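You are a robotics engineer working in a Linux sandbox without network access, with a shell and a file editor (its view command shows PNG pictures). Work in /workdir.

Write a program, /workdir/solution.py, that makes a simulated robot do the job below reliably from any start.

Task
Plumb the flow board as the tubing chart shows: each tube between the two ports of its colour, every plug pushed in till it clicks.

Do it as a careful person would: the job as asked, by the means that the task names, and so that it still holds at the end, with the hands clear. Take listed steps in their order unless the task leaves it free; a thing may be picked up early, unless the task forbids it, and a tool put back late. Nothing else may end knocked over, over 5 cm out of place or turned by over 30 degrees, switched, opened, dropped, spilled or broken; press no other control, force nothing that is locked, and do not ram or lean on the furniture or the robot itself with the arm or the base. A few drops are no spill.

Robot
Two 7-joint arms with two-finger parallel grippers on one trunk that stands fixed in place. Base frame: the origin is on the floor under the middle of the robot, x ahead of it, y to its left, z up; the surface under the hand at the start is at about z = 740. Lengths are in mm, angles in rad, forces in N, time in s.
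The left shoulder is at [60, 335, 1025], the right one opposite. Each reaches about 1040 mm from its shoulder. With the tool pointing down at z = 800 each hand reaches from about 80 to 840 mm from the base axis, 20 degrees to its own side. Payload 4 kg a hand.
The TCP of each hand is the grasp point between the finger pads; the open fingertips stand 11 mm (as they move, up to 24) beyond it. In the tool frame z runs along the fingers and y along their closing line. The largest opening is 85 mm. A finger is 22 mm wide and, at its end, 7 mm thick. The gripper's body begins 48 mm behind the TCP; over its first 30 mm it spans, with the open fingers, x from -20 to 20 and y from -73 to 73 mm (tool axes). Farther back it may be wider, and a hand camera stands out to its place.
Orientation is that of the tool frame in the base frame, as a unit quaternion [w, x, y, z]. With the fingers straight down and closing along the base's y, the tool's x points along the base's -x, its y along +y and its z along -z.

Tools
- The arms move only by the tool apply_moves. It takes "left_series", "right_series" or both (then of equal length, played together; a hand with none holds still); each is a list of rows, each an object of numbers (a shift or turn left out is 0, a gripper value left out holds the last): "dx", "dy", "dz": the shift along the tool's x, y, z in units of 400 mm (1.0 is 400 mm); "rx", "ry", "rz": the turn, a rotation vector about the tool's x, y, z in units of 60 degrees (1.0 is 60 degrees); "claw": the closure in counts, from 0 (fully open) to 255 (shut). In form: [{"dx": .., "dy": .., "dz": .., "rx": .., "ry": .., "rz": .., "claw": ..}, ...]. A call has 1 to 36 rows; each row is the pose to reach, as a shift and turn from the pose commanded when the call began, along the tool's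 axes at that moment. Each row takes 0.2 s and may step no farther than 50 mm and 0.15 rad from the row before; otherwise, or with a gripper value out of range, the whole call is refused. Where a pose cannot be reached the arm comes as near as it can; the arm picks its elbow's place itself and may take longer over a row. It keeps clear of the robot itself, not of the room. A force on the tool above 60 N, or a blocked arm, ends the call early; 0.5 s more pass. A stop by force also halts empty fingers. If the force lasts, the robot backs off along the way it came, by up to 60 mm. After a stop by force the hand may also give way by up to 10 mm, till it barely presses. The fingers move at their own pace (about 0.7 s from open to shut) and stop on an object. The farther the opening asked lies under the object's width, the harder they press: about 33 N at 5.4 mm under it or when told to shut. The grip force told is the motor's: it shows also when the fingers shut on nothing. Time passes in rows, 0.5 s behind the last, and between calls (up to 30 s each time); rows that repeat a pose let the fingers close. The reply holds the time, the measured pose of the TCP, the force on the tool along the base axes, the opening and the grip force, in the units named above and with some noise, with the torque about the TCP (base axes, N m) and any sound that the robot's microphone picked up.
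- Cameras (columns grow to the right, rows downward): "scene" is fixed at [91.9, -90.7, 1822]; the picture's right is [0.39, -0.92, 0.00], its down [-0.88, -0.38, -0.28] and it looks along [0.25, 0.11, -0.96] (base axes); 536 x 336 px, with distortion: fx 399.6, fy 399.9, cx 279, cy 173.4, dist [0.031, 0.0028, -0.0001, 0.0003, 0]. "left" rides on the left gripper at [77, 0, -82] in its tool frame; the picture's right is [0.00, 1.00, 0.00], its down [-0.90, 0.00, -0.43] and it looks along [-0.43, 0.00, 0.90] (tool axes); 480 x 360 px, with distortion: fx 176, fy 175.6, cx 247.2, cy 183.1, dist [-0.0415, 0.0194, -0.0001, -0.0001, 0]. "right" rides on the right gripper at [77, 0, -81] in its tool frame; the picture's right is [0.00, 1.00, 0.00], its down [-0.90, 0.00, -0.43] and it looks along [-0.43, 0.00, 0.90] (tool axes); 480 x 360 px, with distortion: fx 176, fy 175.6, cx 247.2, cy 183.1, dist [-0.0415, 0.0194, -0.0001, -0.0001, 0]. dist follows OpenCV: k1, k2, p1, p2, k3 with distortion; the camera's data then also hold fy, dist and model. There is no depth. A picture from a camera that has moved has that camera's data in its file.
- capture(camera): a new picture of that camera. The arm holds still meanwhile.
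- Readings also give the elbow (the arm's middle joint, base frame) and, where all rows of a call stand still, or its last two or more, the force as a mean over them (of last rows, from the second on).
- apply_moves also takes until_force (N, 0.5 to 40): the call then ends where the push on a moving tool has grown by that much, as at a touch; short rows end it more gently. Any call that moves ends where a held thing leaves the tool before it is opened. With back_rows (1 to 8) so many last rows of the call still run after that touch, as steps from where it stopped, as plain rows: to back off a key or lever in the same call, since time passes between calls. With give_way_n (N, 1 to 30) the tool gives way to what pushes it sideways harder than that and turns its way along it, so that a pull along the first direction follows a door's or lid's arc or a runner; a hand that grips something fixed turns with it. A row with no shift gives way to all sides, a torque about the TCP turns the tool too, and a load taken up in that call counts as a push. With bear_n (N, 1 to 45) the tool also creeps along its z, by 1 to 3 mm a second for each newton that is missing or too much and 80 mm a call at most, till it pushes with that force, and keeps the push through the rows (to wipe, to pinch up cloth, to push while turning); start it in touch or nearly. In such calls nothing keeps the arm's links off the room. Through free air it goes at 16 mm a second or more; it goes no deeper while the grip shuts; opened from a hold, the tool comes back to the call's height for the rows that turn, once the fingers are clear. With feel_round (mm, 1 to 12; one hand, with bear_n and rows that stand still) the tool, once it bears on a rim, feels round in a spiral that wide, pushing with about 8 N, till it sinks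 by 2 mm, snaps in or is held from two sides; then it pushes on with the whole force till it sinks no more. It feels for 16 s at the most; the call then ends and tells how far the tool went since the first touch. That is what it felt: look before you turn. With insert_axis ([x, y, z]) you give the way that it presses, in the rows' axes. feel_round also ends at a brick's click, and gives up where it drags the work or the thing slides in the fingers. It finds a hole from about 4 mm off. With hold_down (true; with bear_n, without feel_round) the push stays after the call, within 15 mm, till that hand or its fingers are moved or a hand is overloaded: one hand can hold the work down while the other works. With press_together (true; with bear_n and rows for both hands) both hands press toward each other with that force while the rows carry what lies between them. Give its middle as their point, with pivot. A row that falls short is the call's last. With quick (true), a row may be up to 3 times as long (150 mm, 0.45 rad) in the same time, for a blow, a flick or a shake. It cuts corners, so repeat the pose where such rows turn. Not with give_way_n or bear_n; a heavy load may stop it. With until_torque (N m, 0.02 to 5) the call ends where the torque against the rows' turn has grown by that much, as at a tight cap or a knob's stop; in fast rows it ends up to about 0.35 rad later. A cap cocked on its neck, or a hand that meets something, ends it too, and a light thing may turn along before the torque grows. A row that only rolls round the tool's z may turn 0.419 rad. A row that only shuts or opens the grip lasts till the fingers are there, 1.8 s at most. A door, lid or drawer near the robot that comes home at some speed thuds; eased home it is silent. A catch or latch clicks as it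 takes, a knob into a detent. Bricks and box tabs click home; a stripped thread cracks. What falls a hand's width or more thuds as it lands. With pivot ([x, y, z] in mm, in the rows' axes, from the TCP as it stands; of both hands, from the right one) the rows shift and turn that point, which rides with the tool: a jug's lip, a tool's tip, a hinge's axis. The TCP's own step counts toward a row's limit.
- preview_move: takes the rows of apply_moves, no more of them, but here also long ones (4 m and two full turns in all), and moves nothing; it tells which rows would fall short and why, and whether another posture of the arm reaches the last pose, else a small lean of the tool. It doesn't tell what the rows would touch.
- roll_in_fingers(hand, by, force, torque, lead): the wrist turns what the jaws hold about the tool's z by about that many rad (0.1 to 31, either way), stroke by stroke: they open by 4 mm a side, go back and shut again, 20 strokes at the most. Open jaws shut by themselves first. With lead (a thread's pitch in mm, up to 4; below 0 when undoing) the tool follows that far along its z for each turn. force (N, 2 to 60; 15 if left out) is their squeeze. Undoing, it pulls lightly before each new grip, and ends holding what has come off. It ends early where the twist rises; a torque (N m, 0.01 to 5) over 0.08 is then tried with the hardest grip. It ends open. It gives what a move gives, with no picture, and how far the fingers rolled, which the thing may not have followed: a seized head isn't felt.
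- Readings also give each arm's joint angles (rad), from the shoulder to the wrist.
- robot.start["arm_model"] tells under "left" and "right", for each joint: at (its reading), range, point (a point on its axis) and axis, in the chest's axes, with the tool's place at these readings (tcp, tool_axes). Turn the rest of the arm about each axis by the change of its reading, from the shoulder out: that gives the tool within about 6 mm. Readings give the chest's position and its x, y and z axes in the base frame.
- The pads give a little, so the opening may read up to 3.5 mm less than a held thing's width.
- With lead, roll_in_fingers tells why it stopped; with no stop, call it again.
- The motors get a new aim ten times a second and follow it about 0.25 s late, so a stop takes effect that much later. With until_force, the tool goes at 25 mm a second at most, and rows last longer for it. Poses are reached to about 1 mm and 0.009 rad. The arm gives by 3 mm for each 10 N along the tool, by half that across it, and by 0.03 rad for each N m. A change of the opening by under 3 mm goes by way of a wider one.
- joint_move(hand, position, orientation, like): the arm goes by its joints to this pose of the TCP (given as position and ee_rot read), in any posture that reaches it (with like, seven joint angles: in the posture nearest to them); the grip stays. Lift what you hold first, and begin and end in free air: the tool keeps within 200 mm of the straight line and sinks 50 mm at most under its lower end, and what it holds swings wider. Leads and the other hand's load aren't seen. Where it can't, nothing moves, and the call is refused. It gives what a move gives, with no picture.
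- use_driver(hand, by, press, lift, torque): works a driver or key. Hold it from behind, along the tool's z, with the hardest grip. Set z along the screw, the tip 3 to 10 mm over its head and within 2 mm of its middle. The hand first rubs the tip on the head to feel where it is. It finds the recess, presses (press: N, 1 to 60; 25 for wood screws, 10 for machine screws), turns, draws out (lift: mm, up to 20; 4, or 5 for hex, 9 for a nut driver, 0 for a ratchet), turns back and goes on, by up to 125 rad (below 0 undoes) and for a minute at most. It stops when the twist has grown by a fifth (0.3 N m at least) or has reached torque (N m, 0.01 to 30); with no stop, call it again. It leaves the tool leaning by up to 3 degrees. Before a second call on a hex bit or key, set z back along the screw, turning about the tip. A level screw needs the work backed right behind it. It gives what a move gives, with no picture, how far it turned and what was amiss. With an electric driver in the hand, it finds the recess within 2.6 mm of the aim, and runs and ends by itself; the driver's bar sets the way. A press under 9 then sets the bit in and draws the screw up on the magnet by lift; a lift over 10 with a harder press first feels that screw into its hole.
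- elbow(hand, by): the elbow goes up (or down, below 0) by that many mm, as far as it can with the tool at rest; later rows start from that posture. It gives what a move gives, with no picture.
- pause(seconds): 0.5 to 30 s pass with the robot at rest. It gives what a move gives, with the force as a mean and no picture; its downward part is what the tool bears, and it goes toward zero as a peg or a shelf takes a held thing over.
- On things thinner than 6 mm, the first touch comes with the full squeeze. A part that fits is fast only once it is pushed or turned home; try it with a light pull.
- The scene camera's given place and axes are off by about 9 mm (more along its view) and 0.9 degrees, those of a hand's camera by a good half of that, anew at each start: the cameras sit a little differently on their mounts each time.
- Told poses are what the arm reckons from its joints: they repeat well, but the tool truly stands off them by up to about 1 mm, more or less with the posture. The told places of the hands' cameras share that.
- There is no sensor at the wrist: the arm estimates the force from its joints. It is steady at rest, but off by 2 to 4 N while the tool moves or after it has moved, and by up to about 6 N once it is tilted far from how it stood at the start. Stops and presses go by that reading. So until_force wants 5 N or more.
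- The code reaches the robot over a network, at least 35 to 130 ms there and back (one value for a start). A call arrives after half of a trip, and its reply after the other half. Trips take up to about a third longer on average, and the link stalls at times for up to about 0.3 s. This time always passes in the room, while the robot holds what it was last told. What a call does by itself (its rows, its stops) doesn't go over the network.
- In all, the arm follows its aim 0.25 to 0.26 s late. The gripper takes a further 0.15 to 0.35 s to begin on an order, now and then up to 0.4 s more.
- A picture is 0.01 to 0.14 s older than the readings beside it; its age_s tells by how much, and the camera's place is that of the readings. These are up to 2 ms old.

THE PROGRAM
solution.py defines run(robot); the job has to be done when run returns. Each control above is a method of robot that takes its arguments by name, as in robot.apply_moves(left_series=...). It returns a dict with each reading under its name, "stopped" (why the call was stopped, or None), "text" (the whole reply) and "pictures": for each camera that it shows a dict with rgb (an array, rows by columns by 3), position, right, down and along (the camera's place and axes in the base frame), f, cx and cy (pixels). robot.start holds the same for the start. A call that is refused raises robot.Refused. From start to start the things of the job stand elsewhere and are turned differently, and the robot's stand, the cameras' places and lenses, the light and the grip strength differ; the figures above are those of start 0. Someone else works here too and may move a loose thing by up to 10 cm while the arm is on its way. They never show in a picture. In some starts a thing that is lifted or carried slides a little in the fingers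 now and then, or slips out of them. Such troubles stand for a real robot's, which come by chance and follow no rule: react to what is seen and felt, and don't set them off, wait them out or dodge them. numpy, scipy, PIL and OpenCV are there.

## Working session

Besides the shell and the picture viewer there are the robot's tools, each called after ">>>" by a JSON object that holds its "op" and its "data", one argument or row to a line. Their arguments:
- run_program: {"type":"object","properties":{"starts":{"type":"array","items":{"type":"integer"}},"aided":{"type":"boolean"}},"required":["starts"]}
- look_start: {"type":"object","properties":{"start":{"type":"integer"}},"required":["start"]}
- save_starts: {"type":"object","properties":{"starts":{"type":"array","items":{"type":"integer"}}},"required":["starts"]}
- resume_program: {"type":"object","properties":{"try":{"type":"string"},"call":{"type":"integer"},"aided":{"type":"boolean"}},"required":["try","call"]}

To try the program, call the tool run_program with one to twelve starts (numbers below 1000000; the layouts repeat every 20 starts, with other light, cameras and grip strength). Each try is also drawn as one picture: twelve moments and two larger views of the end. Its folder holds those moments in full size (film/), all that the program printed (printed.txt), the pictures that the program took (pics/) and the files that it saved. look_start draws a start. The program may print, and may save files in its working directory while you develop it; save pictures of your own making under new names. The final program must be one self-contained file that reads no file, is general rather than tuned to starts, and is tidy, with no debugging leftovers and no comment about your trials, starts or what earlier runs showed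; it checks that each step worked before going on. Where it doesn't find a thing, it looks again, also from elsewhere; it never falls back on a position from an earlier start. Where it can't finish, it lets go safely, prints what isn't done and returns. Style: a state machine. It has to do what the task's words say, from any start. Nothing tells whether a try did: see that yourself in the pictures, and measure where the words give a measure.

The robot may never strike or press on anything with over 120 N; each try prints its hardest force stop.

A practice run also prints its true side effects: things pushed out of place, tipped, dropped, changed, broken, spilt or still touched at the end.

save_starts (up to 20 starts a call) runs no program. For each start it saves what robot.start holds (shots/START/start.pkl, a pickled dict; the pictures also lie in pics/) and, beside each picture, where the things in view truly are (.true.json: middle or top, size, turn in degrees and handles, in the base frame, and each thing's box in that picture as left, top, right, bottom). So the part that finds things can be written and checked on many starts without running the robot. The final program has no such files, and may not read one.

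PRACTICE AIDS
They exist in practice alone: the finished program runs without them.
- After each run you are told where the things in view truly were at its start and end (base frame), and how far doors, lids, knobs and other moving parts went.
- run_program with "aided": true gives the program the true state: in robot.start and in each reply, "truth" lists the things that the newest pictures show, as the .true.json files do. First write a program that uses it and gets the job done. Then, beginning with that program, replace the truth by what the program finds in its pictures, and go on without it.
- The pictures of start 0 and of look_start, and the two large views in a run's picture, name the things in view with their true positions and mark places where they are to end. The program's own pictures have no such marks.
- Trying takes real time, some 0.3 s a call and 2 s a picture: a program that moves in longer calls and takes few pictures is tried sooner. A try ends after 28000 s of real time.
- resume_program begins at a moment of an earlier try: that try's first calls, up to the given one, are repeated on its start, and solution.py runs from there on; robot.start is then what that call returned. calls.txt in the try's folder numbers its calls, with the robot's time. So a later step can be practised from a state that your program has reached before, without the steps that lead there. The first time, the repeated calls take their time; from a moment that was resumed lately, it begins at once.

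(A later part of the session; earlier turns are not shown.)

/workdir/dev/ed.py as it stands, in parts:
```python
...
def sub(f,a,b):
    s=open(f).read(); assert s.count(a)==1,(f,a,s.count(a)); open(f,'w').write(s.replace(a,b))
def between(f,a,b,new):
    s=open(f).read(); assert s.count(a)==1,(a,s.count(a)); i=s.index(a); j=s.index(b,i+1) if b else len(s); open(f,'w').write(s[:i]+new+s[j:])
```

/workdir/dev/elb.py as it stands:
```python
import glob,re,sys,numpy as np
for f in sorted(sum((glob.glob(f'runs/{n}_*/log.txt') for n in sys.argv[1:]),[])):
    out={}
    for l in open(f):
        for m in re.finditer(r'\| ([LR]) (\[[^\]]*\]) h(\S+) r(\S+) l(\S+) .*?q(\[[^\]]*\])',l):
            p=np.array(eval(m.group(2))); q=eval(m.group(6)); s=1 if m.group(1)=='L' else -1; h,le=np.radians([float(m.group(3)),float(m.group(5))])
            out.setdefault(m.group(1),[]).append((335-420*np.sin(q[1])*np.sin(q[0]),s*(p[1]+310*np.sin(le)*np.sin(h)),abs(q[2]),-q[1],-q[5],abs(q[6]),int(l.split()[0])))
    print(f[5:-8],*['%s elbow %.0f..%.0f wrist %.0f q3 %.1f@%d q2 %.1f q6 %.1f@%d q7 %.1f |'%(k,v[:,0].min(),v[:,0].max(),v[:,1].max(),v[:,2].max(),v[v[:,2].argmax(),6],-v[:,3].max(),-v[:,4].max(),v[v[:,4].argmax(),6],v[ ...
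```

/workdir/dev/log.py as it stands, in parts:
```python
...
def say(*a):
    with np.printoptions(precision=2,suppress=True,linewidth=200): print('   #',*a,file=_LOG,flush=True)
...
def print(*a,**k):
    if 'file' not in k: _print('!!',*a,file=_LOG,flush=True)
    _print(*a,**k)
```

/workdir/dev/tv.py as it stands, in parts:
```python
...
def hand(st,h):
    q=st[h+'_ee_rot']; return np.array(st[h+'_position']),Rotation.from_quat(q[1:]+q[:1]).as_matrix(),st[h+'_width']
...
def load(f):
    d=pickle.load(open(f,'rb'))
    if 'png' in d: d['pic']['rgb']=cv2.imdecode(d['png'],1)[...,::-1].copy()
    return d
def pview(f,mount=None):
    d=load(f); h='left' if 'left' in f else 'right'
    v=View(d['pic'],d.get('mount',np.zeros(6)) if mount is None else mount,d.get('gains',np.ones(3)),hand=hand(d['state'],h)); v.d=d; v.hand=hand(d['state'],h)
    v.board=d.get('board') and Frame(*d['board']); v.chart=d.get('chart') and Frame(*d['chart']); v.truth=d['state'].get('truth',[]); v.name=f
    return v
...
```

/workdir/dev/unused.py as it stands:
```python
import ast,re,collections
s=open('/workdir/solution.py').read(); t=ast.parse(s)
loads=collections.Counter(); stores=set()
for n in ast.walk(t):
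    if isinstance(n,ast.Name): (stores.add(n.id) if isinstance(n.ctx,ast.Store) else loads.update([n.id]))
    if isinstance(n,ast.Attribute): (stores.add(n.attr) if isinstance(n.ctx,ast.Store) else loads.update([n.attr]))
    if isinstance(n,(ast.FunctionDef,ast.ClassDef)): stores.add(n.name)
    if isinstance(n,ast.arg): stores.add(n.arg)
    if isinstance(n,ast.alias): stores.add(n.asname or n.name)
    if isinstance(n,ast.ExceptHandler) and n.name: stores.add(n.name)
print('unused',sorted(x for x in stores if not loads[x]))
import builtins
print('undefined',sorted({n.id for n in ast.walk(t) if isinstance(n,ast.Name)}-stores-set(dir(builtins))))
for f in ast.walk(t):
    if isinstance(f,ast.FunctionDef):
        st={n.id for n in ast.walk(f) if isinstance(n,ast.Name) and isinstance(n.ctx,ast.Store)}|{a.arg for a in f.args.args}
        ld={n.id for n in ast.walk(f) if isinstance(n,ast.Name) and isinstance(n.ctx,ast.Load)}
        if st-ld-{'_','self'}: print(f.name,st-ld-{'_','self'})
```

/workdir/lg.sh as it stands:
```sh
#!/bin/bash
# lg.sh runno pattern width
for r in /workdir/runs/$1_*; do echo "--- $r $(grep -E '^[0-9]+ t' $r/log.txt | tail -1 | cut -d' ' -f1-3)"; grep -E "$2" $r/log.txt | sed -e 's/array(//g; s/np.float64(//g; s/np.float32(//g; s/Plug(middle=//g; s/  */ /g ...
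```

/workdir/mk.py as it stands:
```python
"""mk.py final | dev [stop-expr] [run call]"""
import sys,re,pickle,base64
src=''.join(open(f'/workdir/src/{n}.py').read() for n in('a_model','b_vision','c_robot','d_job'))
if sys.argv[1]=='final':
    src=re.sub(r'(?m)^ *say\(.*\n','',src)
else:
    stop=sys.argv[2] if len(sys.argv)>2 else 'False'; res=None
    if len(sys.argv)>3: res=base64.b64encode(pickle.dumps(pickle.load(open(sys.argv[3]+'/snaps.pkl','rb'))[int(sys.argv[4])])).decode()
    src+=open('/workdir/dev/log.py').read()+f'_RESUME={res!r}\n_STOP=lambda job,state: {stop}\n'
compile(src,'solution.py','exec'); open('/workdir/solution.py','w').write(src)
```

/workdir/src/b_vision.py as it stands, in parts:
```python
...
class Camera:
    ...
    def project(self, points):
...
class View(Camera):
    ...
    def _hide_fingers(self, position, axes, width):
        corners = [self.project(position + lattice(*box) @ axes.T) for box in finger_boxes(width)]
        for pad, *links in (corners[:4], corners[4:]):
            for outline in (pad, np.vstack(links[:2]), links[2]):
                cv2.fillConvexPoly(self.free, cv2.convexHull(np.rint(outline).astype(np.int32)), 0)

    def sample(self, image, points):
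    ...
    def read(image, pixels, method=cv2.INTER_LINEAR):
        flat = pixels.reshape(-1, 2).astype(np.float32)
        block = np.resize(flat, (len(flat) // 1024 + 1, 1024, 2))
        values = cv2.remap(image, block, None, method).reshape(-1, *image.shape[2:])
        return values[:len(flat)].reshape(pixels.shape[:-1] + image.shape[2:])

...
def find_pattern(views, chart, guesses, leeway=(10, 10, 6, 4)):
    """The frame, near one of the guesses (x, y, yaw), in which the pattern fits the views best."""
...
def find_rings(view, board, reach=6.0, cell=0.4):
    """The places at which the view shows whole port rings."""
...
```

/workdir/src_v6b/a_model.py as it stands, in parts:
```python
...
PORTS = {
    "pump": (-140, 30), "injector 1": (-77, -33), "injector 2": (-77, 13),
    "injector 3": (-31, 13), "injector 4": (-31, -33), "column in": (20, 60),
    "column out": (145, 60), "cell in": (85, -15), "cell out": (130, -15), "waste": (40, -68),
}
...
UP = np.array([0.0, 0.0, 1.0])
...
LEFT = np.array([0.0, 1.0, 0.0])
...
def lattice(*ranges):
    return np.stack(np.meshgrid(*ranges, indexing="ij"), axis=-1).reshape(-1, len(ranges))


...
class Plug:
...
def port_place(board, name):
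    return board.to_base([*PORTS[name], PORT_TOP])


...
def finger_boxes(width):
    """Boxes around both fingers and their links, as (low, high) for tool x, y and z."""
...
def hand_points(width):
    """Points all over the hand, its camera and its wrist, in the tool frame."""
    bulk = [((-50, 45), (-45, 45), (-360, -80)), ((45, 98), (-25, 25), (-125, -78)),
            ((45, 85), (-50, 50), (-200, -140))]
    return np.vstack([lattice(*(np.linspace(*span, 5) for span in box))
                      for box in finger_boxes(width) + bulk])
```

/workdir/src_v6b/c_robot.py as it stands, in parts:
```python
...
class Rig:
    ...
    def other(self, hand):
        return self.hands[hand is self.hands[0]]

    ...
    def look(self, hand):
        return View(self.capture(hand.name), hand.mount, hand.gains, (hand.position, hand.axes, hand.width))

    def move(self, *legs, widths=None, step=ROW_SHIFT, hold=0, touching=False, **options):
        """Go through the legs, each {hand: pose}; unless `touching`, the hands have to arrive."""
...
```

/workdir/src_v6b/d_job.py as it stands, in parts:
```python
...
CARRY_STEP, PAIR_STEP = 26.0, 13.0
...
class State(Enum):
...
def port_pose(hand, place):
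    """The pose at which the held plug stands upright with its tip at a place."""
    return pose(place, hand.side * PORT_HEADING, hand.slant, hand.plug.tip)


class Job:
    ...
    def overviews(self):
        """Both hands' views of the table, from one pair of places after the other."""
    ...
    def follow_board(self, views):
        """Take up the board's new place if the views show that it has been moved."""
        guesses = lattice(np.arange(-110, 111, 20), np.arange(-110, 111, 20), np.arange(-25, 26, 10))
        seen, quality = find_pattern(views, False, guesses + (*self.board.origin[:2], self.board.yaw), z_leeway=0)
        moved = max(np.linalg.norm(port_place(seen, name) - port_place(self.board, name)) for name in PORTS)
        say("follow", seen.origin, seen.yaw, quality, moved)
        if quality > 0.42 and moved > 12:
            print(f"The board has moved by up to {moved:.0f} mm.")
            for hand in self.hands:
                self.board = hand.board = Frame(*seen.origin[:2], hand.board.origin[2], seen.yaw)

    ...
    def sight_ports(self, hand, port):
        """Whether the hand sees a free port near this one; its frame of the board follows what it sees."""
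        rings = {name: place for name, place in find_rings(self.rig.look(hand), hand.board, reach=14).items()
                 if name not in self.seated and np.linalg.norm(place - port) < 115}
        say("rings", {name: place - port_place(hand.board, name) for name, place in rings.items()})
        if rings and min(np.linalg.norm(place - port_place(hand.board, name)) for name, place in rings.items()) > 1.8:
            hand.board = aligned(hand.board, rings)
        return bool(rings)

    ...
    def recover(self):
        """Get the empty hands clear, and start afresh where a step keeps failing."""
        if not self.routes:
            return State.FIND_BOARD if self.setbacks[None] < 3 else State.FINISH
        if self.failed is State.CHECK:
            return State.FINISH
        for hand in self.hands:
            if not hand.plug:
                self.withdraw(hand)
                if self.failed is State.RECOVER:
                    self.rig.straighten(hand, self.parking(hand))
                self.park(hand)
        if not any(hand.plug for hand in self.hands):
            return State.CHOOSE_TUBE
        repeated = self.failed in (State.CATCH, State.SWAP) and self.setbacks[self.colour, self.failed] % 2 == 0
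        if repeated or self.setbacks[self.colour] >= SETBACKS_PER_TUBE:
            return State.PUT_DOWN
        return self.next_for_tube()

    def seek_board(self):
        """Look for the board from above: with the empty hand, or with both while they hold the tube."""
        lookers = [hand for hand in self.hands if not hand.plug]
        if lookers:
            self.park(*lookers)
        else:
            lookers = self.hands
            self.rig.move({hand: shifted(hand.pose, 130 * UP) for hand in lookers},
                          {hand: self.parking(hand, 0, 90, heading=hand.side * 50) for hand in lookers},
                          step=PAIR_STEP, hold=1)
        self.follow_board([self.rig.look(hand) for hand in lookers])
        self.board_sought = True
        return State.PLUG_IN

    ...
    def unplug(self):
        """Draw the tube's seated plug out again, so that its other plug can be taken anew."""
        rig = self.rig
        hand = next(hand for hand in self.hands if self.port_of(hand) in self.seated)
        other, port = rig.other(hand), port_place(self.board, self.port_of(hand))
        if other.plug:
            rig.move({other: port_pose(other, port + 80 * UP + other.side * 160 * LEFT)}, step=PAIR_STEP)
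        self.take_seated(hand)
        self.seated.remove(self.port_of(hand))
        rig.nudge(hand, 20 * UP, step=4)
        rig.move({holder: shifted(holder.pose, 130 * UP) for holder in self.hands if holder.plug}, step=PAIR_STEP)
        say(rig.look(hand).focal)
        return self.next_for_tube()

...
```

```bash
cd /workdir && cat > /tmp/e.py <<'E'
exec(open('dev/ed.py').read())
sub(B,'''        corners = [self.project(position + lattice(*box) @ axes.T) for box in finger_boxes(width)]
        for pad, *links in (corners[:4], corners[4:]):
            for outline in (pad, np.vstack(links[:2]), links[2]):
                cv2.fillConvexPoly(self.free, cv2.convexHull(np.rint(outline).astype(np.int32)), 0)
''','''        corners = [position + lattice(*box) @ axes.T for box in finger_boxes(width)]
        for pad, *links in (corners[:4], corners[4:]):
            for part in (pad, np.vstack(links[:2]), links[2]):
                self.hide(part)

    def hide(self, points):
        """Leave out what a thing with these points covers."""
        cv2.fillConvexPoly(self.free, cv2.convexHull(np.rint(self.project(points)).astype(np.int32)), 0)
''')
between(D,'        guesses = lattice(np.arange(-110, 111, 20)','            print(f"The board has moved','''        here = (*self.board.origin[:2], self.board.yaw)
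        guesses = here + lattice(np.arange(-110, 111, 20), np.arange(-110, 111, 20), np.arange(-25, 26, 10))
        seen, quality = find_pattern(views, False, guesses, leeway=(10, 10, 0, 4))
        _, quality_here = find_pattern(views, False, [here], leeway=np.zeros(4))
        moved = max(np.linalg.norm(port_place(seen, name) - port_place(self.board, name)) for name in PORTS)
        say("follow", seen.origin, seen.yaw, quality, quality_here / quality, moved)
        if quality > 0.42 and quality_here < 0.8 * quality:
''')
sub(D,'hand.board, reach=14)','hand.board, reach=20)')
sub(D,'''        self.follow_board([self.rig.look(hand) for hand in lookers])
''','''        views = [self.rig.look(hand) for hand in lookers]
        for holder in set(self.hands).difference(lookers):
            views[0].hide(holder.position + hand_points(holder.width) @ holder.axes.T)
        self.follow_board(views)
''')
sub(D,'''            rig.move({other: port_pose(other, port + 80 * UP + other.side * 160 * LEFT)}, step=PAIR_STEP)
''','''            rig.move({other: port_pose(other, port + 80 * UP + other.side * 160 * LEFT)}, step=PAIR_STEP)
        elif not hand.plug:
            next(self.overviews())
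''')
sub(D,'''        repeated = self.failed in (State.CATCH, State.SWAP) and self.setbacks[self.colour, self.failed] % 2 == 0
''','''        repeated = (self.failed in (State.CATCH, State.SWAP, State.UNPLUG)
                    and self.setbacks[self.colour, self.failed] % 2 == 0)
''')
E
python /tmp/e.py; sed -n '/def follow_board/,/# -- getting to know/p' src/d_job.py; cat dev/ed.py
```

```text
    def follow_board(self, views):
        """Take up the board's new place if the views show that it has been moved."""
        here = (*self.board.origin[:2], self.board.yaw)
        guesses = here + lattice(np.arange(-110, 111, 20), np.arange(-110, 111, 20), np.arange(-25, 26, 10))
        seen, quality = find_pattern(views, False, guesses, leeway=(10, 10, 0, 4))
        _, quality_here = find_pattern(views, False, [here], leeway=np.zeros(4))
        moved = max(np.linalg.norm(port_place(seen, name) - port_place(self.board, name)) for name in PORTS)
        say("follow", seen.origin, seen.yaw, quality, quality_here / quality, moved)
        if quality > 0.42 and quality_here < 0.8 * quality:
            print(f"The board has moved by up to {moved:.0f} mm.")
            for hand in self.hands:
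                self.board = hand.board = Frame(*seen.origin[:2], hand.board.origin[2], seen.yaw)

    # -- getting to know the place
A,B,C,D=('/workdir/src/%s.py'%n for n in('a_model','b_vision','c_robot','d_job'))
def sub(f,a,b):
    s=open(f).read(); assert s.count(a)==1,(f,a,s.count(a)); open(f,'w').write(s.replace(a,b))
def between(f,a,b,new):
    s=open(f).read(); assert s.count(a)==1,(a,s.count(a)); i=s.index(a); j=s.index(b,i+1) if b else len(s); open(f,'w').write(s[:i]+new+s[j:])
```

```bash
cd /workdir && python - <<'E'
exec(open('dev/ed.py').read())
sub(D,'''        elif not hand.plug:
            next(self.overviews())''','''        else:
            next(self.overviews())''')
E
cat > dev/evring2.py <<'E'
exec(open('dev/tv.py').read())
from multiprocessing import Pool
def one(f):
    d=pickle.load(open(f,'rb'))
    if 'scene' in f or d['step']!='PLUG_IN': return None
    v=pview(f)
    if not d['plug']: return
    tip=v.hand[0]+v.hand[1]@Plug(*d['plug']).tip; b=v.board
    if tip[2]<800: return
    name=min(PORTS,key=lambda n:np.linalg.norm(port_place(b,n)-tip))
    return f,name,*({n:(p-port_place(b,n))[:2] for n,p in find_rings(v,b,reach=r).items() if np.linalg.norm(p-port_place(b,name))<115} for r in (14,20))
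cv2.setNumThreads(1)
R=[r for r in Pool(2).map(one,[f for no in sys.argv[1:] for f in sorted(glob.glob(f'runs/{no}_*/c*.pkl')) if '024_start14' not in f]) if r]
print(len(R))
for r in R:
    if set(r[2])!=set(r[3]) or not r[3] or max(np.linalg.norm(e) for e in r[3].values())>2.5: print(r)
E
python dev/evring2.py 031 026 024 2>&1 | cut -c1-250 | tail -30
python - <<'E'
exec(open('dev/tv.py').read())
for f in ('runs/031_start71/c137_right.pkl','runs/031_start71/c162_right.pkl','runs/028_start31/c385_right.pkl'):
    v=pview(f); b=v.board; p,a,w=hand(v.d['state'],'left'); v.hide(p+hand_points(w)@a.T)
    here=np.array((*b.origin[:2],b.yaw))
    G=lattice(np.arange(-110,111,20),np.arange(-110,111,20),np.arange(-25,26,10))+here
    s,q=find_pattern([v],False,G,(10,10,0,4))
    print(f,b.origin,s.origin,s.yaw-b.yaw,q,find_pattern([v],False,[here],np.zeros(4))[1]/q)
    if '137' in f: cv2.imwrite('v/a.png',cv2.resize((v.rgb*(0.5+0.5*v.free[...,None])+60*(1-v.free[...,None])).astype(np.uint8)[...,::-1],None,fx=2,fy=2))
E
```

```text
371
('runs/031_start71/c135_left.pkl', 'cell in', {}, {})
('runs/031_start71/c139_left.pkl', 'cell in', {}, {'cell in': array([ 2.09, 17.96])})
('runs/031_start71/c160_left.pkl', 'cell in', {}, {'cell in': array([ 1.94, 18.49])})
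('runs/031_start71/c164_left.pkl', 'cell in', {}, {'cell in': array([ 1.86, 18.61])})
('runs/031_start71/c366_right.pkl', 'injector 3', {'pump': array([-0.68,  2.75]), 'injector 1': array([-0.33,  2.11]), 'injector 2': array([-0.14,  2.62]), 'injector 3': array([0.22, 2.29])}, {'pump': array([-0.68,  2.75]), 'injector 1': array([-0.33
('runs/031_start77/c124_right.pkl', 'column out', {'cell in': array([-0.64,  2.49])}, {'cell in': array([-0.64,  2.49])})
('runs/026_start37/c172_right.pkl', 'column in', {'injector 2': array([ 0.22, -2.96]), 'injector 3': array([ 0.3 , -1.87]), 'injector 4': array([ 0.44, -1.94])}, {'injector 2': array([ 0.22, -2.96]), 'injector 3': array([ 0.3 , -1.87]), 'injector 4':
('runs/026_start37/c281_right.pkl', 'injector 1', {'injector 1': array([-0.38,  2.96])}, {'injector 1': array([-0.38,  2.96])})
('runs/026_start37/c294_left.pkl', 'pump', {}, {})
runs/031_start71/c137_right.pkl [364.08  -2.88 740.31] [367.44 -14.29 740.  ] -0.612484727323988 0.3023358192502712 0.7620180597128309
runs/031_start71/c162_right.pkl [363.66 -21.72 740.31] [371.78 -17.34 740.  ] -2.379138533750691 0.2647257004590619 0.7649968288611199
runs/028_start31/c385_right.pkl [365.37  -4.16 740.63] [371.47 -18.49 740.  ] -3.859738187120996 0.5882650429765668 0.899934269449267
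```

```bash
cd /workdir && cat > /tmp/e.py <<'E'
exec(open('dev/ed.py').read())
sub(B,'''        corners = [position + lattice(*box) @ axes.T for box in finger_boxes(width)]
        for pad, *links in (corners[:4], corners[4:]):
            for part in (pad, np.vstack(links[:2]), links[2]):
                self.hide(part)

    def hide(self, points):
        """Leave out what a thing with these points covers."""
        cv2.fillConvexPoly(self.free, cv2.convexHull(np.rint(self.project(points)).astype(np.int32)), 0)
''','''        corners = [self.project(position + lattice(*box) @ axes.T) for box in finger_boxes(width)]
        for pad, *links in (corners[:4], corners[4:]):
            for outline in (pad, np.vstack(links[:2]), links[2]):
                cv2.fillConvexPoly(self.free, cv2.convexHull(np.rint(outline).astype(np.int32)), 0)
''')
sub(D,'''        views = [self.rig.look(hand) for hand in lookers]
        for holder in set(self.hands).difference(lookers):
            views[0].hide(holder.position + hand_points(holder.width) @ holder.axes.T)
        self.follow_board(views)
''','''        self.follow_board([self.rig.look(hand) for hand in lookers])
''')
E
python /tmp/e.py; diff -r src src_v6b; python - <<'E'
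import pickle
s=pickle.load(open('runs/031_start71/snaps.pkl','rb')); print(list(s))
E
python mk.py dev "job.plumbed('green')" runs/031_start71 133; python dev/elb.py 031; ./lg.sh 031 '!!' 140 | grep -v "shut to 0.0"
```

```text
diff -r src/b_vision.py src_v6b/b_vision.py
120c120
< def find_pattern(views, chart, guesses, leeway=(10, 10, 6, 4)):
---
> def find_pattern(views, chart, guesses, z_leeway=6.0):
143c143
<     fits = [climb(score, place, leeway, 8, 100) for place in places[np.argsort(-rough)[:4]]]
---
>     fits = [climb(score, place, (10, 10, z_leeway, 4), 8, 100) for place in places[np.argsort(-rough)[:4]]]
diff -r src/d_job.py src_v6b/d_job.py
138,141c138,139
<         here = (*self.board.origin[:2], self.board.yaw)
<         guesses = here + lattice(np.arange(-110, 111, 20), np.arange(-110, 111, 20), np.arange(-25, 26, 10))
<         seen, quality = find_pattern(views, False, guesses, leeway=(10, 10, 0, 4))
<         _, quality_here = find_pattern(views, False, [here], leeway=np.zeros(4))
---
>         guesses = lattice(np.arange(-110, 111, 20), np.arange(-110, 111, 20), np.arange(-25, 26, 10))
>         seen, quality = find_pattern(views, False, guesses + (*self.board.origin[:2], self.board.yaw), z_leeway=0)
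143,144c141,142
<         say("follow", seen.origin, seen.yaw, quality, quality_here / quality, moved)
<         if quality > 0.42 and quality_here < 0.8 * quality:
---
>         say("follow", seen.origin, seen.yaw, quality, moved)
>         if quality > 0.42 and moved > 12:
450c448
<         rings = {name: place for name, place in find_rings(self.rig.look(hand), hand.board, reach=20).items()
---
>         rings = {name: place for name, place in find_rings(self.rig.look(hand), hand.board, reach=14).items()
528,529c526
<         repeated = (self.failed in (State.CATCH, State.SWAP, State.UNPLUG)
<                     and self.setbacks[self.colour, self.failed] % 2 == 0)
---
>         repeated = self.failed in (State.CATCH, State.SWAP) and self.setbacks[self.colour, self.failed] % 2 == 0
566,567d562
<         else:
<             next(self.overviews())
[0, 4, 32, 35, 50, 66, 79, 91, 106, 120, 133, 135, 137, 156, 158, 160, 162, 183, 185, 191, 194, 200, 203, 209, 212, 218, 221, 227, 230, 236, 239, 245, 248, 254, 257, 263, 266, 272, 275, 278, 292, 304, 317, 329, 343, 363, 379, 391, 405, 419, 435, 447, 460, 464]
031_start61 L elbow 177..375 wrist 449 q3 0.7@4 q2 0.1 q6 0.4@46 q7 2.7 | R elbow 83..488 wrist 440 q3 1.4@4 q2 0.1 q6 0.5@28 q7 2.9 |
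031_start62 L elbow 58..335 wrist 388 q3 1.0@102 q2 0.2 q6 0.6@15 q7 3.0 | R elbow 124..488 wrist 582 q3 1.0@4 q2 0.2 q6 -0.2@380 q7 2.8 |
031_start63 L elbow 54..319 wrist 351 q3 1.1@50 q2 0.1 q6 0.4@15 q7 2.8 | R elbow 66..415 wrist 554 q3 1.0@4 q2 0.1 q6 0.5@28 q7 2.8 |
031_start70 L elbow 123..359 wrist 395 q3 0.9@101 q2 0.1 q6 0.6@15 q7 2.9 | R elbow 83..505 wrist 504 q3 1.5@4 q2 0.2 q6 0.6@28 q7 2.9 |
031_start71 L elbow 124..375 wrist 442 q3 0.8@4 q2 0.1 q6 0.5@15 q7 2.8 | R elbow 94..432 wrist 478 q3 1.2@4 q2 0.1 q6 0.5@28 q7 2.8 |
031_start72 L elbow 141..362 wrist 463 q3 0.9@97 q2 0.1 q6 0.5@33 q7 2.7 | R elbow 83..360 wrist 403 q3 0.8@4 q2 0.1 q6 -0.4@323 q7 2.8 |
031_start73 L elbow 119..375 wrist 425 q3 1.2@43 q2 0.1 q6 0.5@15 q7 3.0 | R elbow 94..469 wrist 457 q3 1.3@4 q2 0.1 q6 0.5@28 q7 2.9 |
031_start75 L elbow 156..465 wrist 487 q3 1.5@4 q2 0.1 q6 0.4@15 q7 2.8 | R elbow 42..432 wrist 452 q3 1.2@4 q2 0.1 q6 0.4@29 q7 2.8 |
031_start76 L elbow 54..319 wrist 389 q3 0.9@178 q2 0.1 q6 0.6@15 q7 2.9 | R elbow 147..547 wrist 632 q3 0.9@4 q2 0.1 q6 -0.2@342 q7 2.5 |
031_start77 L elbow 205..352 wrist 481 q3 0.7@4 q2 0.1 q6 0.5@15 q7 2.9 | R elbow 20..355 wrist 401 q3 0.9@210 q2 0.1 q6 0.4@213 q7 2.9 |
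031_start78 L elbow 119..587 wrist 481 q3 1.3@43 q2 0.1 q6 0.4@110 q7 2.9 | R elbow 6..449 wrist 436 q3 1.3@4 q2 0.1 q6 0.0@236 q7 2.8 |
031_start79 L elbow 177..427 wrist 498 q3 1.0@4 q2 0.1 q6 0.6@15 q7 2.9 | R elbow 123..375 wrist 394 q3 0.9@4 q2 0.1 q6 0.6@28 q7 2.9 |
--- /workdir/runs/031_start61 332 t576.7 r1140
!! All tubes are plumbed as the chart shows.
--- /workdir/runs/031_start62 447 t782.4 r1590
!! plug_in (green): the plug slipped from the right hand
!! plug_in (green): the plug slipped from the left hand
!! plug_in (green): the plug didn't click in the port 'column out'
!! All tubes are plumbed as the chart shows.
--- /workdir/runs/031_start63 342 t651.5 r1373
!! plug_in (red): the plug didn't click in the port 'injector 1'
!! All tubes are plumbed as the chart shows.
--- /workdir/runs/031_start70 351 t645.5 r1318
!! All tubes are plumbed as the chart shows.
--- /workdir/runs/031_start71 468 t827.2 r1709
!! The board has moved by up to 19 mm.
!! plug_in (green): the plug didn't click in the port 'cell in'
!! plug_in (green): the plug didn't click in the port 'cell in'
!! The board has moved by up to 18 mm.
!! check: no plug is to be seen in column out
!! Not plumbed: green.
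--- /workdir/runs/031_start72 394 t723.5 r1443
!! pick_up (red): the plug slipped from the right hand
!! All tubes are plumbed as the chart shows.
--- /workdir/runs/031_start73 319 t570.2 r1239
!! All tubes are plumbed as the chart shows.
--- /workdir/runs/031_start75 356 t646.1 r1359
!! pick_up (blue): the plug slipped from the right hand
!! All tubes are plumbed as the chart shows.
--- /workdir/runs/031_start76 408 t709.3 r1454
!! plug_in (black): the plug didn't click in the port 'waste'
!! plug_in (black): the plug didn't click in the port 'waste'
!! All tubes are plumbed as the chart shows.
--- /workdir/runs/031_start77 378 t685.1 r1490
!! plug_in (yellow): the plug didn't click in the port 'injector 3'
!! plug_in (yellow): the plug didn't click in the port 'injector 3'
!! All tubes are plumbed as the chart shows.
--- /workdir/runs/031_start78 378 t716.6 r1465
!! pick_up (black): the plug slipped from the left hand
!! plug_in (red): the plug didn't click in the port 'injector 1'
!! All tubes are plumbed as the chart shows.
--- /workdir/runs/031_start79 336 t597.2 r1286
!! All tubes are plumbed as the chart shows.
```

>>> {"op": "resume_program", "data": {
  "try": "runs/031_start71",
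  "call": 133,
  "aided": true
}}

```text
start 71: the program ran to its end; ended at 373 s after 79 calls; force stops 0; side effects: none; picture: runs/032_start71/film.png
truly, at the start (base frame, mm): red tube middle [403.0, -228.0, 743.0]; red tube plug middle [307.0, -206.0, 747.0], turned 95.0 degrees; red tube plug middle [316.0, -272.0, 747.0], turned 95.0 degrees; yellow tube middle [512.0, -303.0, 743.0]; yellow tube plug middle [511.0, -145.0, 747.0], turned -3.0 degrees; yellow tube plug middle [506.0, -460.0, 747.0], turned -8.0 degrees; blue tube middle [432.0, -382.0, 743.0]; blue tube plug middle [336.0, -359.0, 747.0], turned 95.0 degrees; blue tube plug middle [345.0, -425.0, 747.0], turned 93.0 degrees; green tube middle [456.0, 338.0, 743.0]; green tube plug middle [373.0, 389.0, 747.0], turned 76.0 degrees; green tube plug middle [359.0, 324.0, 747.0], turned 76.0 degrees; black tube middle [379.0, 225.0, 743.0]; black tube plug middle [291.0, 267.0, 747.0], turned 83.0 degrees; black tube plug middle [284.0, 201.0, 747.0], turned 83.0 degrees; flow board middle [365.0, -4.0, 762.0], turned -88.0 degrees
truly, at the end (base frame, mm): red tube middle [403.0, -228.0, 743.0]; red tube plug middle [307.0, -206.0, 747.0], turned 95.0 degrees; red tube plug middle [316.0, -272.0, 747.0], turned 95.0 degrees; yellow tube middle [512.0, -303.0, 743.0]; yellow tube plug middle [511.0, -145.0, 747.0], turned -3.0 degrees; yellow tube plug middle [506.0, -460.0, 747.0], turned -8.0 degrees; blue tube middle [432.0, -382.0, 743.0]; blue tube plug middle [336.0, -359.0, 747.0], turned 95.0 degrees; blue tube plug middle [345.0, -425.0, 747.0], turned 93.0 degrees; green tube middle [415.0, -110.0, 869.0]; green tube plug middle [353.0, -90.0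, 795.0], turned 72.0 degrees; green tube plug middle [429.0, -147.0, 795.0], turned -75.0 degrees; black tube middle [365.0, -71.0, 810.0]; black tube plug middle [298.0, -46.0, 795.0], turned 71.0 degrees; black tube plug middle [354.0, -134.0, 795.0], turned -54.0 degrees; flow board middle [365.0, -4.0, 762.0], turned -88.0 degrees
```

```bash
cd /workdir && for s in 76 77; do n=$(grep -n "didn't click" runs/031_start$s/log.txt | head -1 | cut -d: -f1); echo "== $s"; sed -n "$((n-50)),$((n+50))p" runs/031_start$s/log.txt | grep -E "#|capture|==|!!" | grep -v stirred | cut -c1-170; done
```

```text
== 76
   # above [ 0.62 -0.2   3.33]
   # press [ 0.04  0.16 -0.45] -0.2999999999999545
   # press [ 0.12  0.04 -2.92] 0.7000000000000455
   # press [ 0.12  0.04 -4.62] 2.5
   # press [ 0.07  0.01 -6.2 ] 4.399999999999977
   # press [  0.17   0.01 -10.1 ] 4.0
   # pushed [  0.17   0.01 -10.1 ] 1
== PLUG_IN black after call 74
76 t147.9 r276 capture c076_left
   # rings {'injector 4': array([-0.25,  0.42,  0.  ])}
   # above [0.28 0.03 3.62]
   # press [ 0.28  0.33 -0.38] -0.5
   # press [ 0.28  0.03 -2.88] 0.5
   # press [ 0.45 -0.12 -2.97] 3.800000000000068
   # press [ 0.16 -1.47 -3.58] 6.600000000000023
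   # press [-0.13 -2.84 -4.6 ] 9.0
   # pushed [-0.13 -2.84 -4.6 ] 0
85 t156.2 r292 capture c085_left
   # 176.0
   # felt [  5.2   10.1  -10.21]
   # press [  5.33   9.83 -10.23] 3.400000000000091
   # press [  5.48   9.7  -10.31] 6.7000000000000455
   # press [  5.66  10.09 -10.46] 10.0
   # pushed [  5.66  10.09 -10.46] 0
!! plug_in (black): the plug didn't click in the port 'waste'
== RECOVER black after call 92
== PLUG_IN black after call 95
97 t182.2 r342 capture c097_left
   # rings {'injector 4': array([-0.12,  0.4 ,  0.  ])}
   # above [0.33 0.31 3.04]
   # press [ 0.43  0.41 -0.96] -0.5
   # press [ 0.23  0.11 -4.06] -0.10000000000002274
   # press [ 0.28  0.45 -5.04] 2.3999999999999773
   # press [ 0.35  0.14 -5.09] 5.7999999999999545
   # press [ 0.32 -0.98 -5.42] 8.899999999999977
   # pushed [ 0.32 -0.98 -5.42] 0
107 t194.4 r369 capture c107_left
   # 176.0
   # felt [  3.7    9.54 -10.45]
   # press [  3.78   9.35 -10.5 ] 3.3999999999999773
   # press [  3.9    9.26 -10.51] 6.800000000000068
   # press [  4.12   9.31 -10.67] 10.100000000000023
   # pushed [  4.12   9.31 -10.67] 0
!! plug_in (black): the plug didn't click in the port 'waste'
== RECOVER black after call 114
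== UNPLUG black after call 116
121 t224.0 r428 capture c121_right
   # 176.0
== 77
   # 176.0
== CATCH yellow after call 216
219 t405.9 r778 capture c219_left
221 t407.3 r780 capture c221_left
223 t410.2 r784 capture c223_left
225 t412.6 r790 capture c225_left
   # hanging Plug(middle=array([409.  , -36.54, 991.97]), axis=array([-0.04, -0.02, -1.  ]), score=np.float64(0.8237983727029358)) [410.34 -50.   975.  ]
227 t418.7 r804 capture c227_left
   # now Plug(middle=array([409.  , -36.54, 991.97]), axis=array([-0.04, -0.02, -1.  ]), score=np.float64(0.8237983727029358)) Plug(middle=array([409.26, -37.59, 991.9 ])
   # held Plug(middle=array([ 3.32,  0.  , 20.12]), axis=array([0.63, 0.  , 0.78]), score=0.0) True
230 t421.9 r809 capture c230_left
   # 176.0
== PLUG_IN yellow after call 230
233 t431.5 r834 capture c233_right
   # rings {'pump': array([ 0.69, -1.34,  0.  ]), 'injector 1': array([ 0.07, -1.07,  0.  ]), 'injector 2': array([ 0.47, -1.23,  0.  ]), 'injector 3': array([ 0.5 , -1.4
   # above [ 0.06 -0.46  3.03]
   # press [ 0.22 -0.27  1.09] 1.5
   # press [ 0.29 -0.16  1.  ] 4.7999999999999545
   # pushed [ 0.29 -0.16  1.  ] 0
239 t437.1 r851 capture c239_right
   # 176.0
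   # felt [ 5.36 -3.28 -3.  ]
   # press [ 5.36 -3.42 -3.11] 3.2999999999999545
   # press [ 5.46 -3.36 -3.22] 6.600000000000023
   # press [ 7.   -3.06 -4.05] 9.200000000000045
   # pushed [ 7.   -3.06 -4.05] 0
!! plug_in (yellow): the plug didn't click in the port 'injector 3'
== RECOVER yellow after call 246
== PLUG_IN yellow after call 246
249 t466.9 r953 capture c249_right
   # rings {'pump': array([ 0.59, -1.21,  0.  ]), 'injector 1': array([-0.06, -1.16,  0.  ]), 'injector 2': array([ 0.34, -1.21,  0.  ]), 'injector 3': array([ 0.41, -1.7
   # above [0.46 0.07 2.63]
   # press [ 0.36 -0.23  0.33] 1.1999999999999318
   # press [ 0.46 -0.33 -3.67] 0.6999999999999318
   # press [ 0.57 -0.38 -4.19] 3.599999999999909
   # press [ 0.66 -0.14 -4.39] 6.7999999999999545
   # press [ 0.84  0.32 -4.45] 10.099999999999909
   # pushed [ 0.84  0.32 -4.45] 0
259 t479.4 r989 capture c259_right
   # 176.0
   # felt [ -3.5    3.15 -11.69]
   # press [ -3.37   3.33 -11.77] 3.400000000000091
   # press [ -3.35   3.39 -11.79] 6.800000000000068
   # press [ -3.42   3.45 -11.75] 10.300000000000068
   # pushed [ -3.42   3.45 -11.75] 0
!! plug_in (yellow): the plug didn't click in the port 'injector 3'
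== RECOVER yellow after call 266
== SWAP yellow after call 266
== CATCH yellow after call 270
273 t512.6 r1083 capture c273_right
275 t514.0 r1086 capture c275_right
```

```bash
cd /workdir; cat dev/zoom.py; python dev/zoom.py 031_start76:76:waste 031_start76:85:waste 031_start76:97:waste 031_start76:107:waste 031_start77:233:injector_3 031_start77:239:injector_3 031_start77:249:injector_3 031_start77:259:injector_3; grep -n "held" runs/031_start76/log.txt | head -4 | cut -c1-200; grep -n "held" runs/031_start77/log.txt | cut -c1-200
```

```text
exec(open('dev/tv.py').read())
ims=[]
for a in sys.argv[1:]:
    run,n,name=a.split(':'); f=glob.glob(f'runs/{run}/c{int(n):03d}_*.pkl')[0]; v=pview(f)
    c=v.project(port_place(v.board,name.replace('_',' '))); sc=4; r=50
    M=np.array([[sc,0,(r-c[0])*sc],[0,sc,(r*1.1-c[1])*sc]])
    im=cv2.warpAffine(np.clip(v.rgb*170/np.percentile(v.rgb,80),0,255).astype(np.uint8)[...,::-1].copy(),M,(2*r*sc,2*r*sc),flags=cv2.INTER_CUBIC)[::-1,::-1].copy()
    cv2.putText(im,a,(4,14),0,0.45,(0,0,255)); ims.append(im)
sheet('a',ims,3)
70:   # held Plug(middle=array([-2.29, -0.  , 25.17]), axis=array([0.67, 0.  , 0.75]), score=0.0) True
89:   # held Plug(middle=array([ 3.69, -0.  , 19.83]), axis=array([ 0.67, -0.  ,  0.74]), score=0.0) True
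136:87 t166.4 r315 moves | L [397.3, -119.3, 812.3] h70 r-0 l42 F[0, 0, 1] w13.6 g40 q[0.6, 0.8, 0.1, 1.7, -1.2, 0.8, -0.8] {'bear_n': 12, 'feel_round': 5} ['the left tool went since the first touch: 
175:109 t208.0 r401 moves | L [396.0, -119.6, 811.9] h70 r0 l43 F[1, 1, 0] w13.6 g39 q[0.6, 0.8, 0.0, 1.7, -1.2, 0.8, -0.8] {'bear_n': 12, 'feel_round': 9} ['the left tool went since the first touch: 
75:   # held Plug(middle=array([-1.33,  0.  , 24.91]), axis=array([0.67, 0.  , 0.75]), score=0.0) True
97:   # held Plug(middle=array([ 3.86,  0.  , 19.63]), axis=array([0.64, 0.  , 0.77]), score=0.0) True
165:   # held Plug(middle=array([-1.66, -0.  , 25.14]), axis=array([ 0.67, -0.  ,  0.74]), score=0.0) True
187:   # held Plug(middle=array([ 3.58,  0.  , 20.  ]), axis=array([0.66, 0.  , 0.75]), score=0.0) True
209:133 t244.1 r435 moves | R [459.2, -102.6, 813.4] h-70 r0 l42 F[2, -1, 2] w14.0 g29 q[0.1, 0.8, 0.1, 1.8, -0.9, 1.0, -0.6] {'bear_n': 12, 'feel_round': 5} ['the right tool went since the first touc
259:   # held Plug(middle=array([-1.35,  0.  , 25.21]), axis=array([0.67, 0.  , 0.74]), score=0.0) True
281:   # held Plug(middle=array([ 3.64, -0.  , 20.5 ]), axis=array([0.62, 0.  , 0.78]), score=0.0) True
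352:   # held Plug(middle=array([-1.65, -0.  , 24.98]), axis=array([0.67, 0.  , 0.74]), score=0.0) True
374:   # held Plug(middle=array([ 3.32,  0.  , 20.12]), axis=array([0.63, 0.  , 0.78]), score=0.0) True
431:261 t492.0 r1029 moves | R [406.0, 68.3, 810.8] h-66 r-0 l44 F[0, 1, 1] w13.7 g29 q[0.5, 0.9, 0.0, 1.7, -1.1, 0.9, -0.7] {'bear_n': 12, 'feel_round': 9} ['the right tool went since the first touch
464:   # held Plug(middle=array([ 3.73,  0.  , 19.9 ]), axis=array([ 0.32, -0.  ,  0.95]), score=0.0) True
487:295 t556.4 r1194 moves | R [401.9, 78.3, 814.8] h-70 r-0 l18 F[2, 0, 0] w14.0 g29 q[0.8, 0.7, 0.1, 1.7, -0.6, 0.7, -1.5] {'bear_n': 12, 'feel_round': 5} ['the right tool went since the first touch
540:   # held Plug(middle=array([-1.15,  0.  , 24.82]), axis=array([ 0.65, -0.  ,  0.76]), score=0.0) True
562:   # held Plug(middle=array([ 3.52, -0.  , 18.85]), axis=array([0.63, 0.  , 0.78]), score=0.0) True
584:352 t652.9 r1418 moves | R [359.4, 110.1, 817.7] h-69 r-0 l42 F[0, 2, 2] w13.7 g29 q[0.8, 0.8, 0.3, 1.9, -1.3, 0.9, -0.7] {'bear_n': 12, 'feel_round': 5} ['the right tool went since the first touc
```

View /workdir/v/a.png

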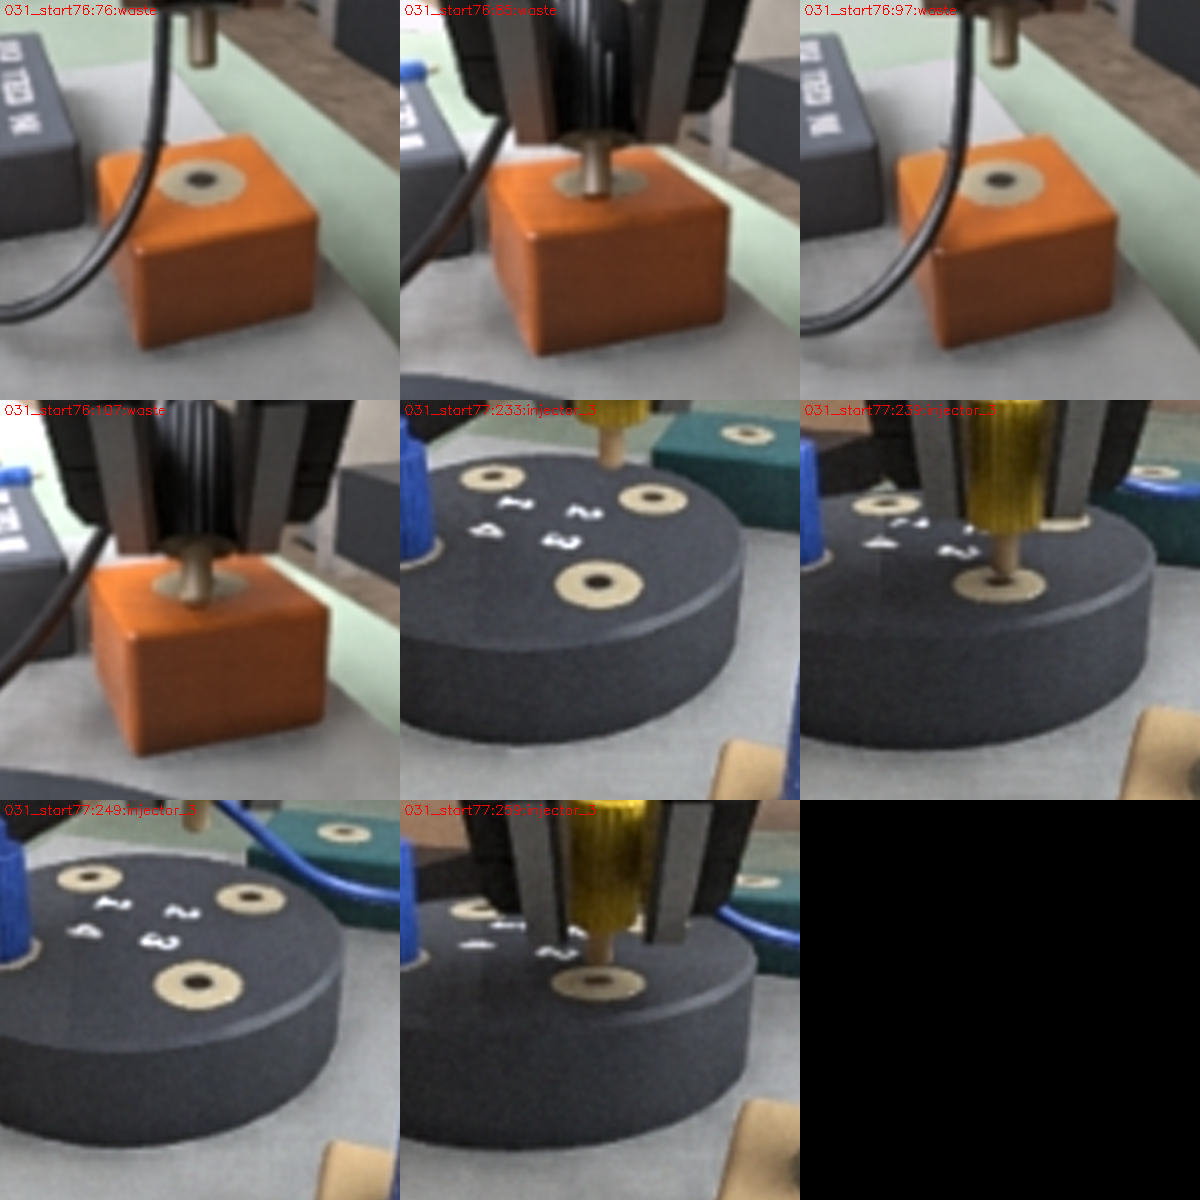

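```bash
cd /workdir && python mk.py final && python dev/unused.py; cp solution.py final_v7.py; rm -rf src_v7; cp -r src src_v7; wc -l solution.py; awk 'length>120' solution.py | wc -l; grep -nE "say\(|truth|pickle|open\(" solution.py; python -c "import solution; print('ok')"
```

```text
unused ['_', 'catch', 'check', 'choose_tube', 'find_board', 'finish', 'pick_up', 'plug_in', 'press_again', 'put_down', 'recover', 'run', 'seek_board', 'swap', 'unplug']
undefined []
1408 solution.py
0
ok
```

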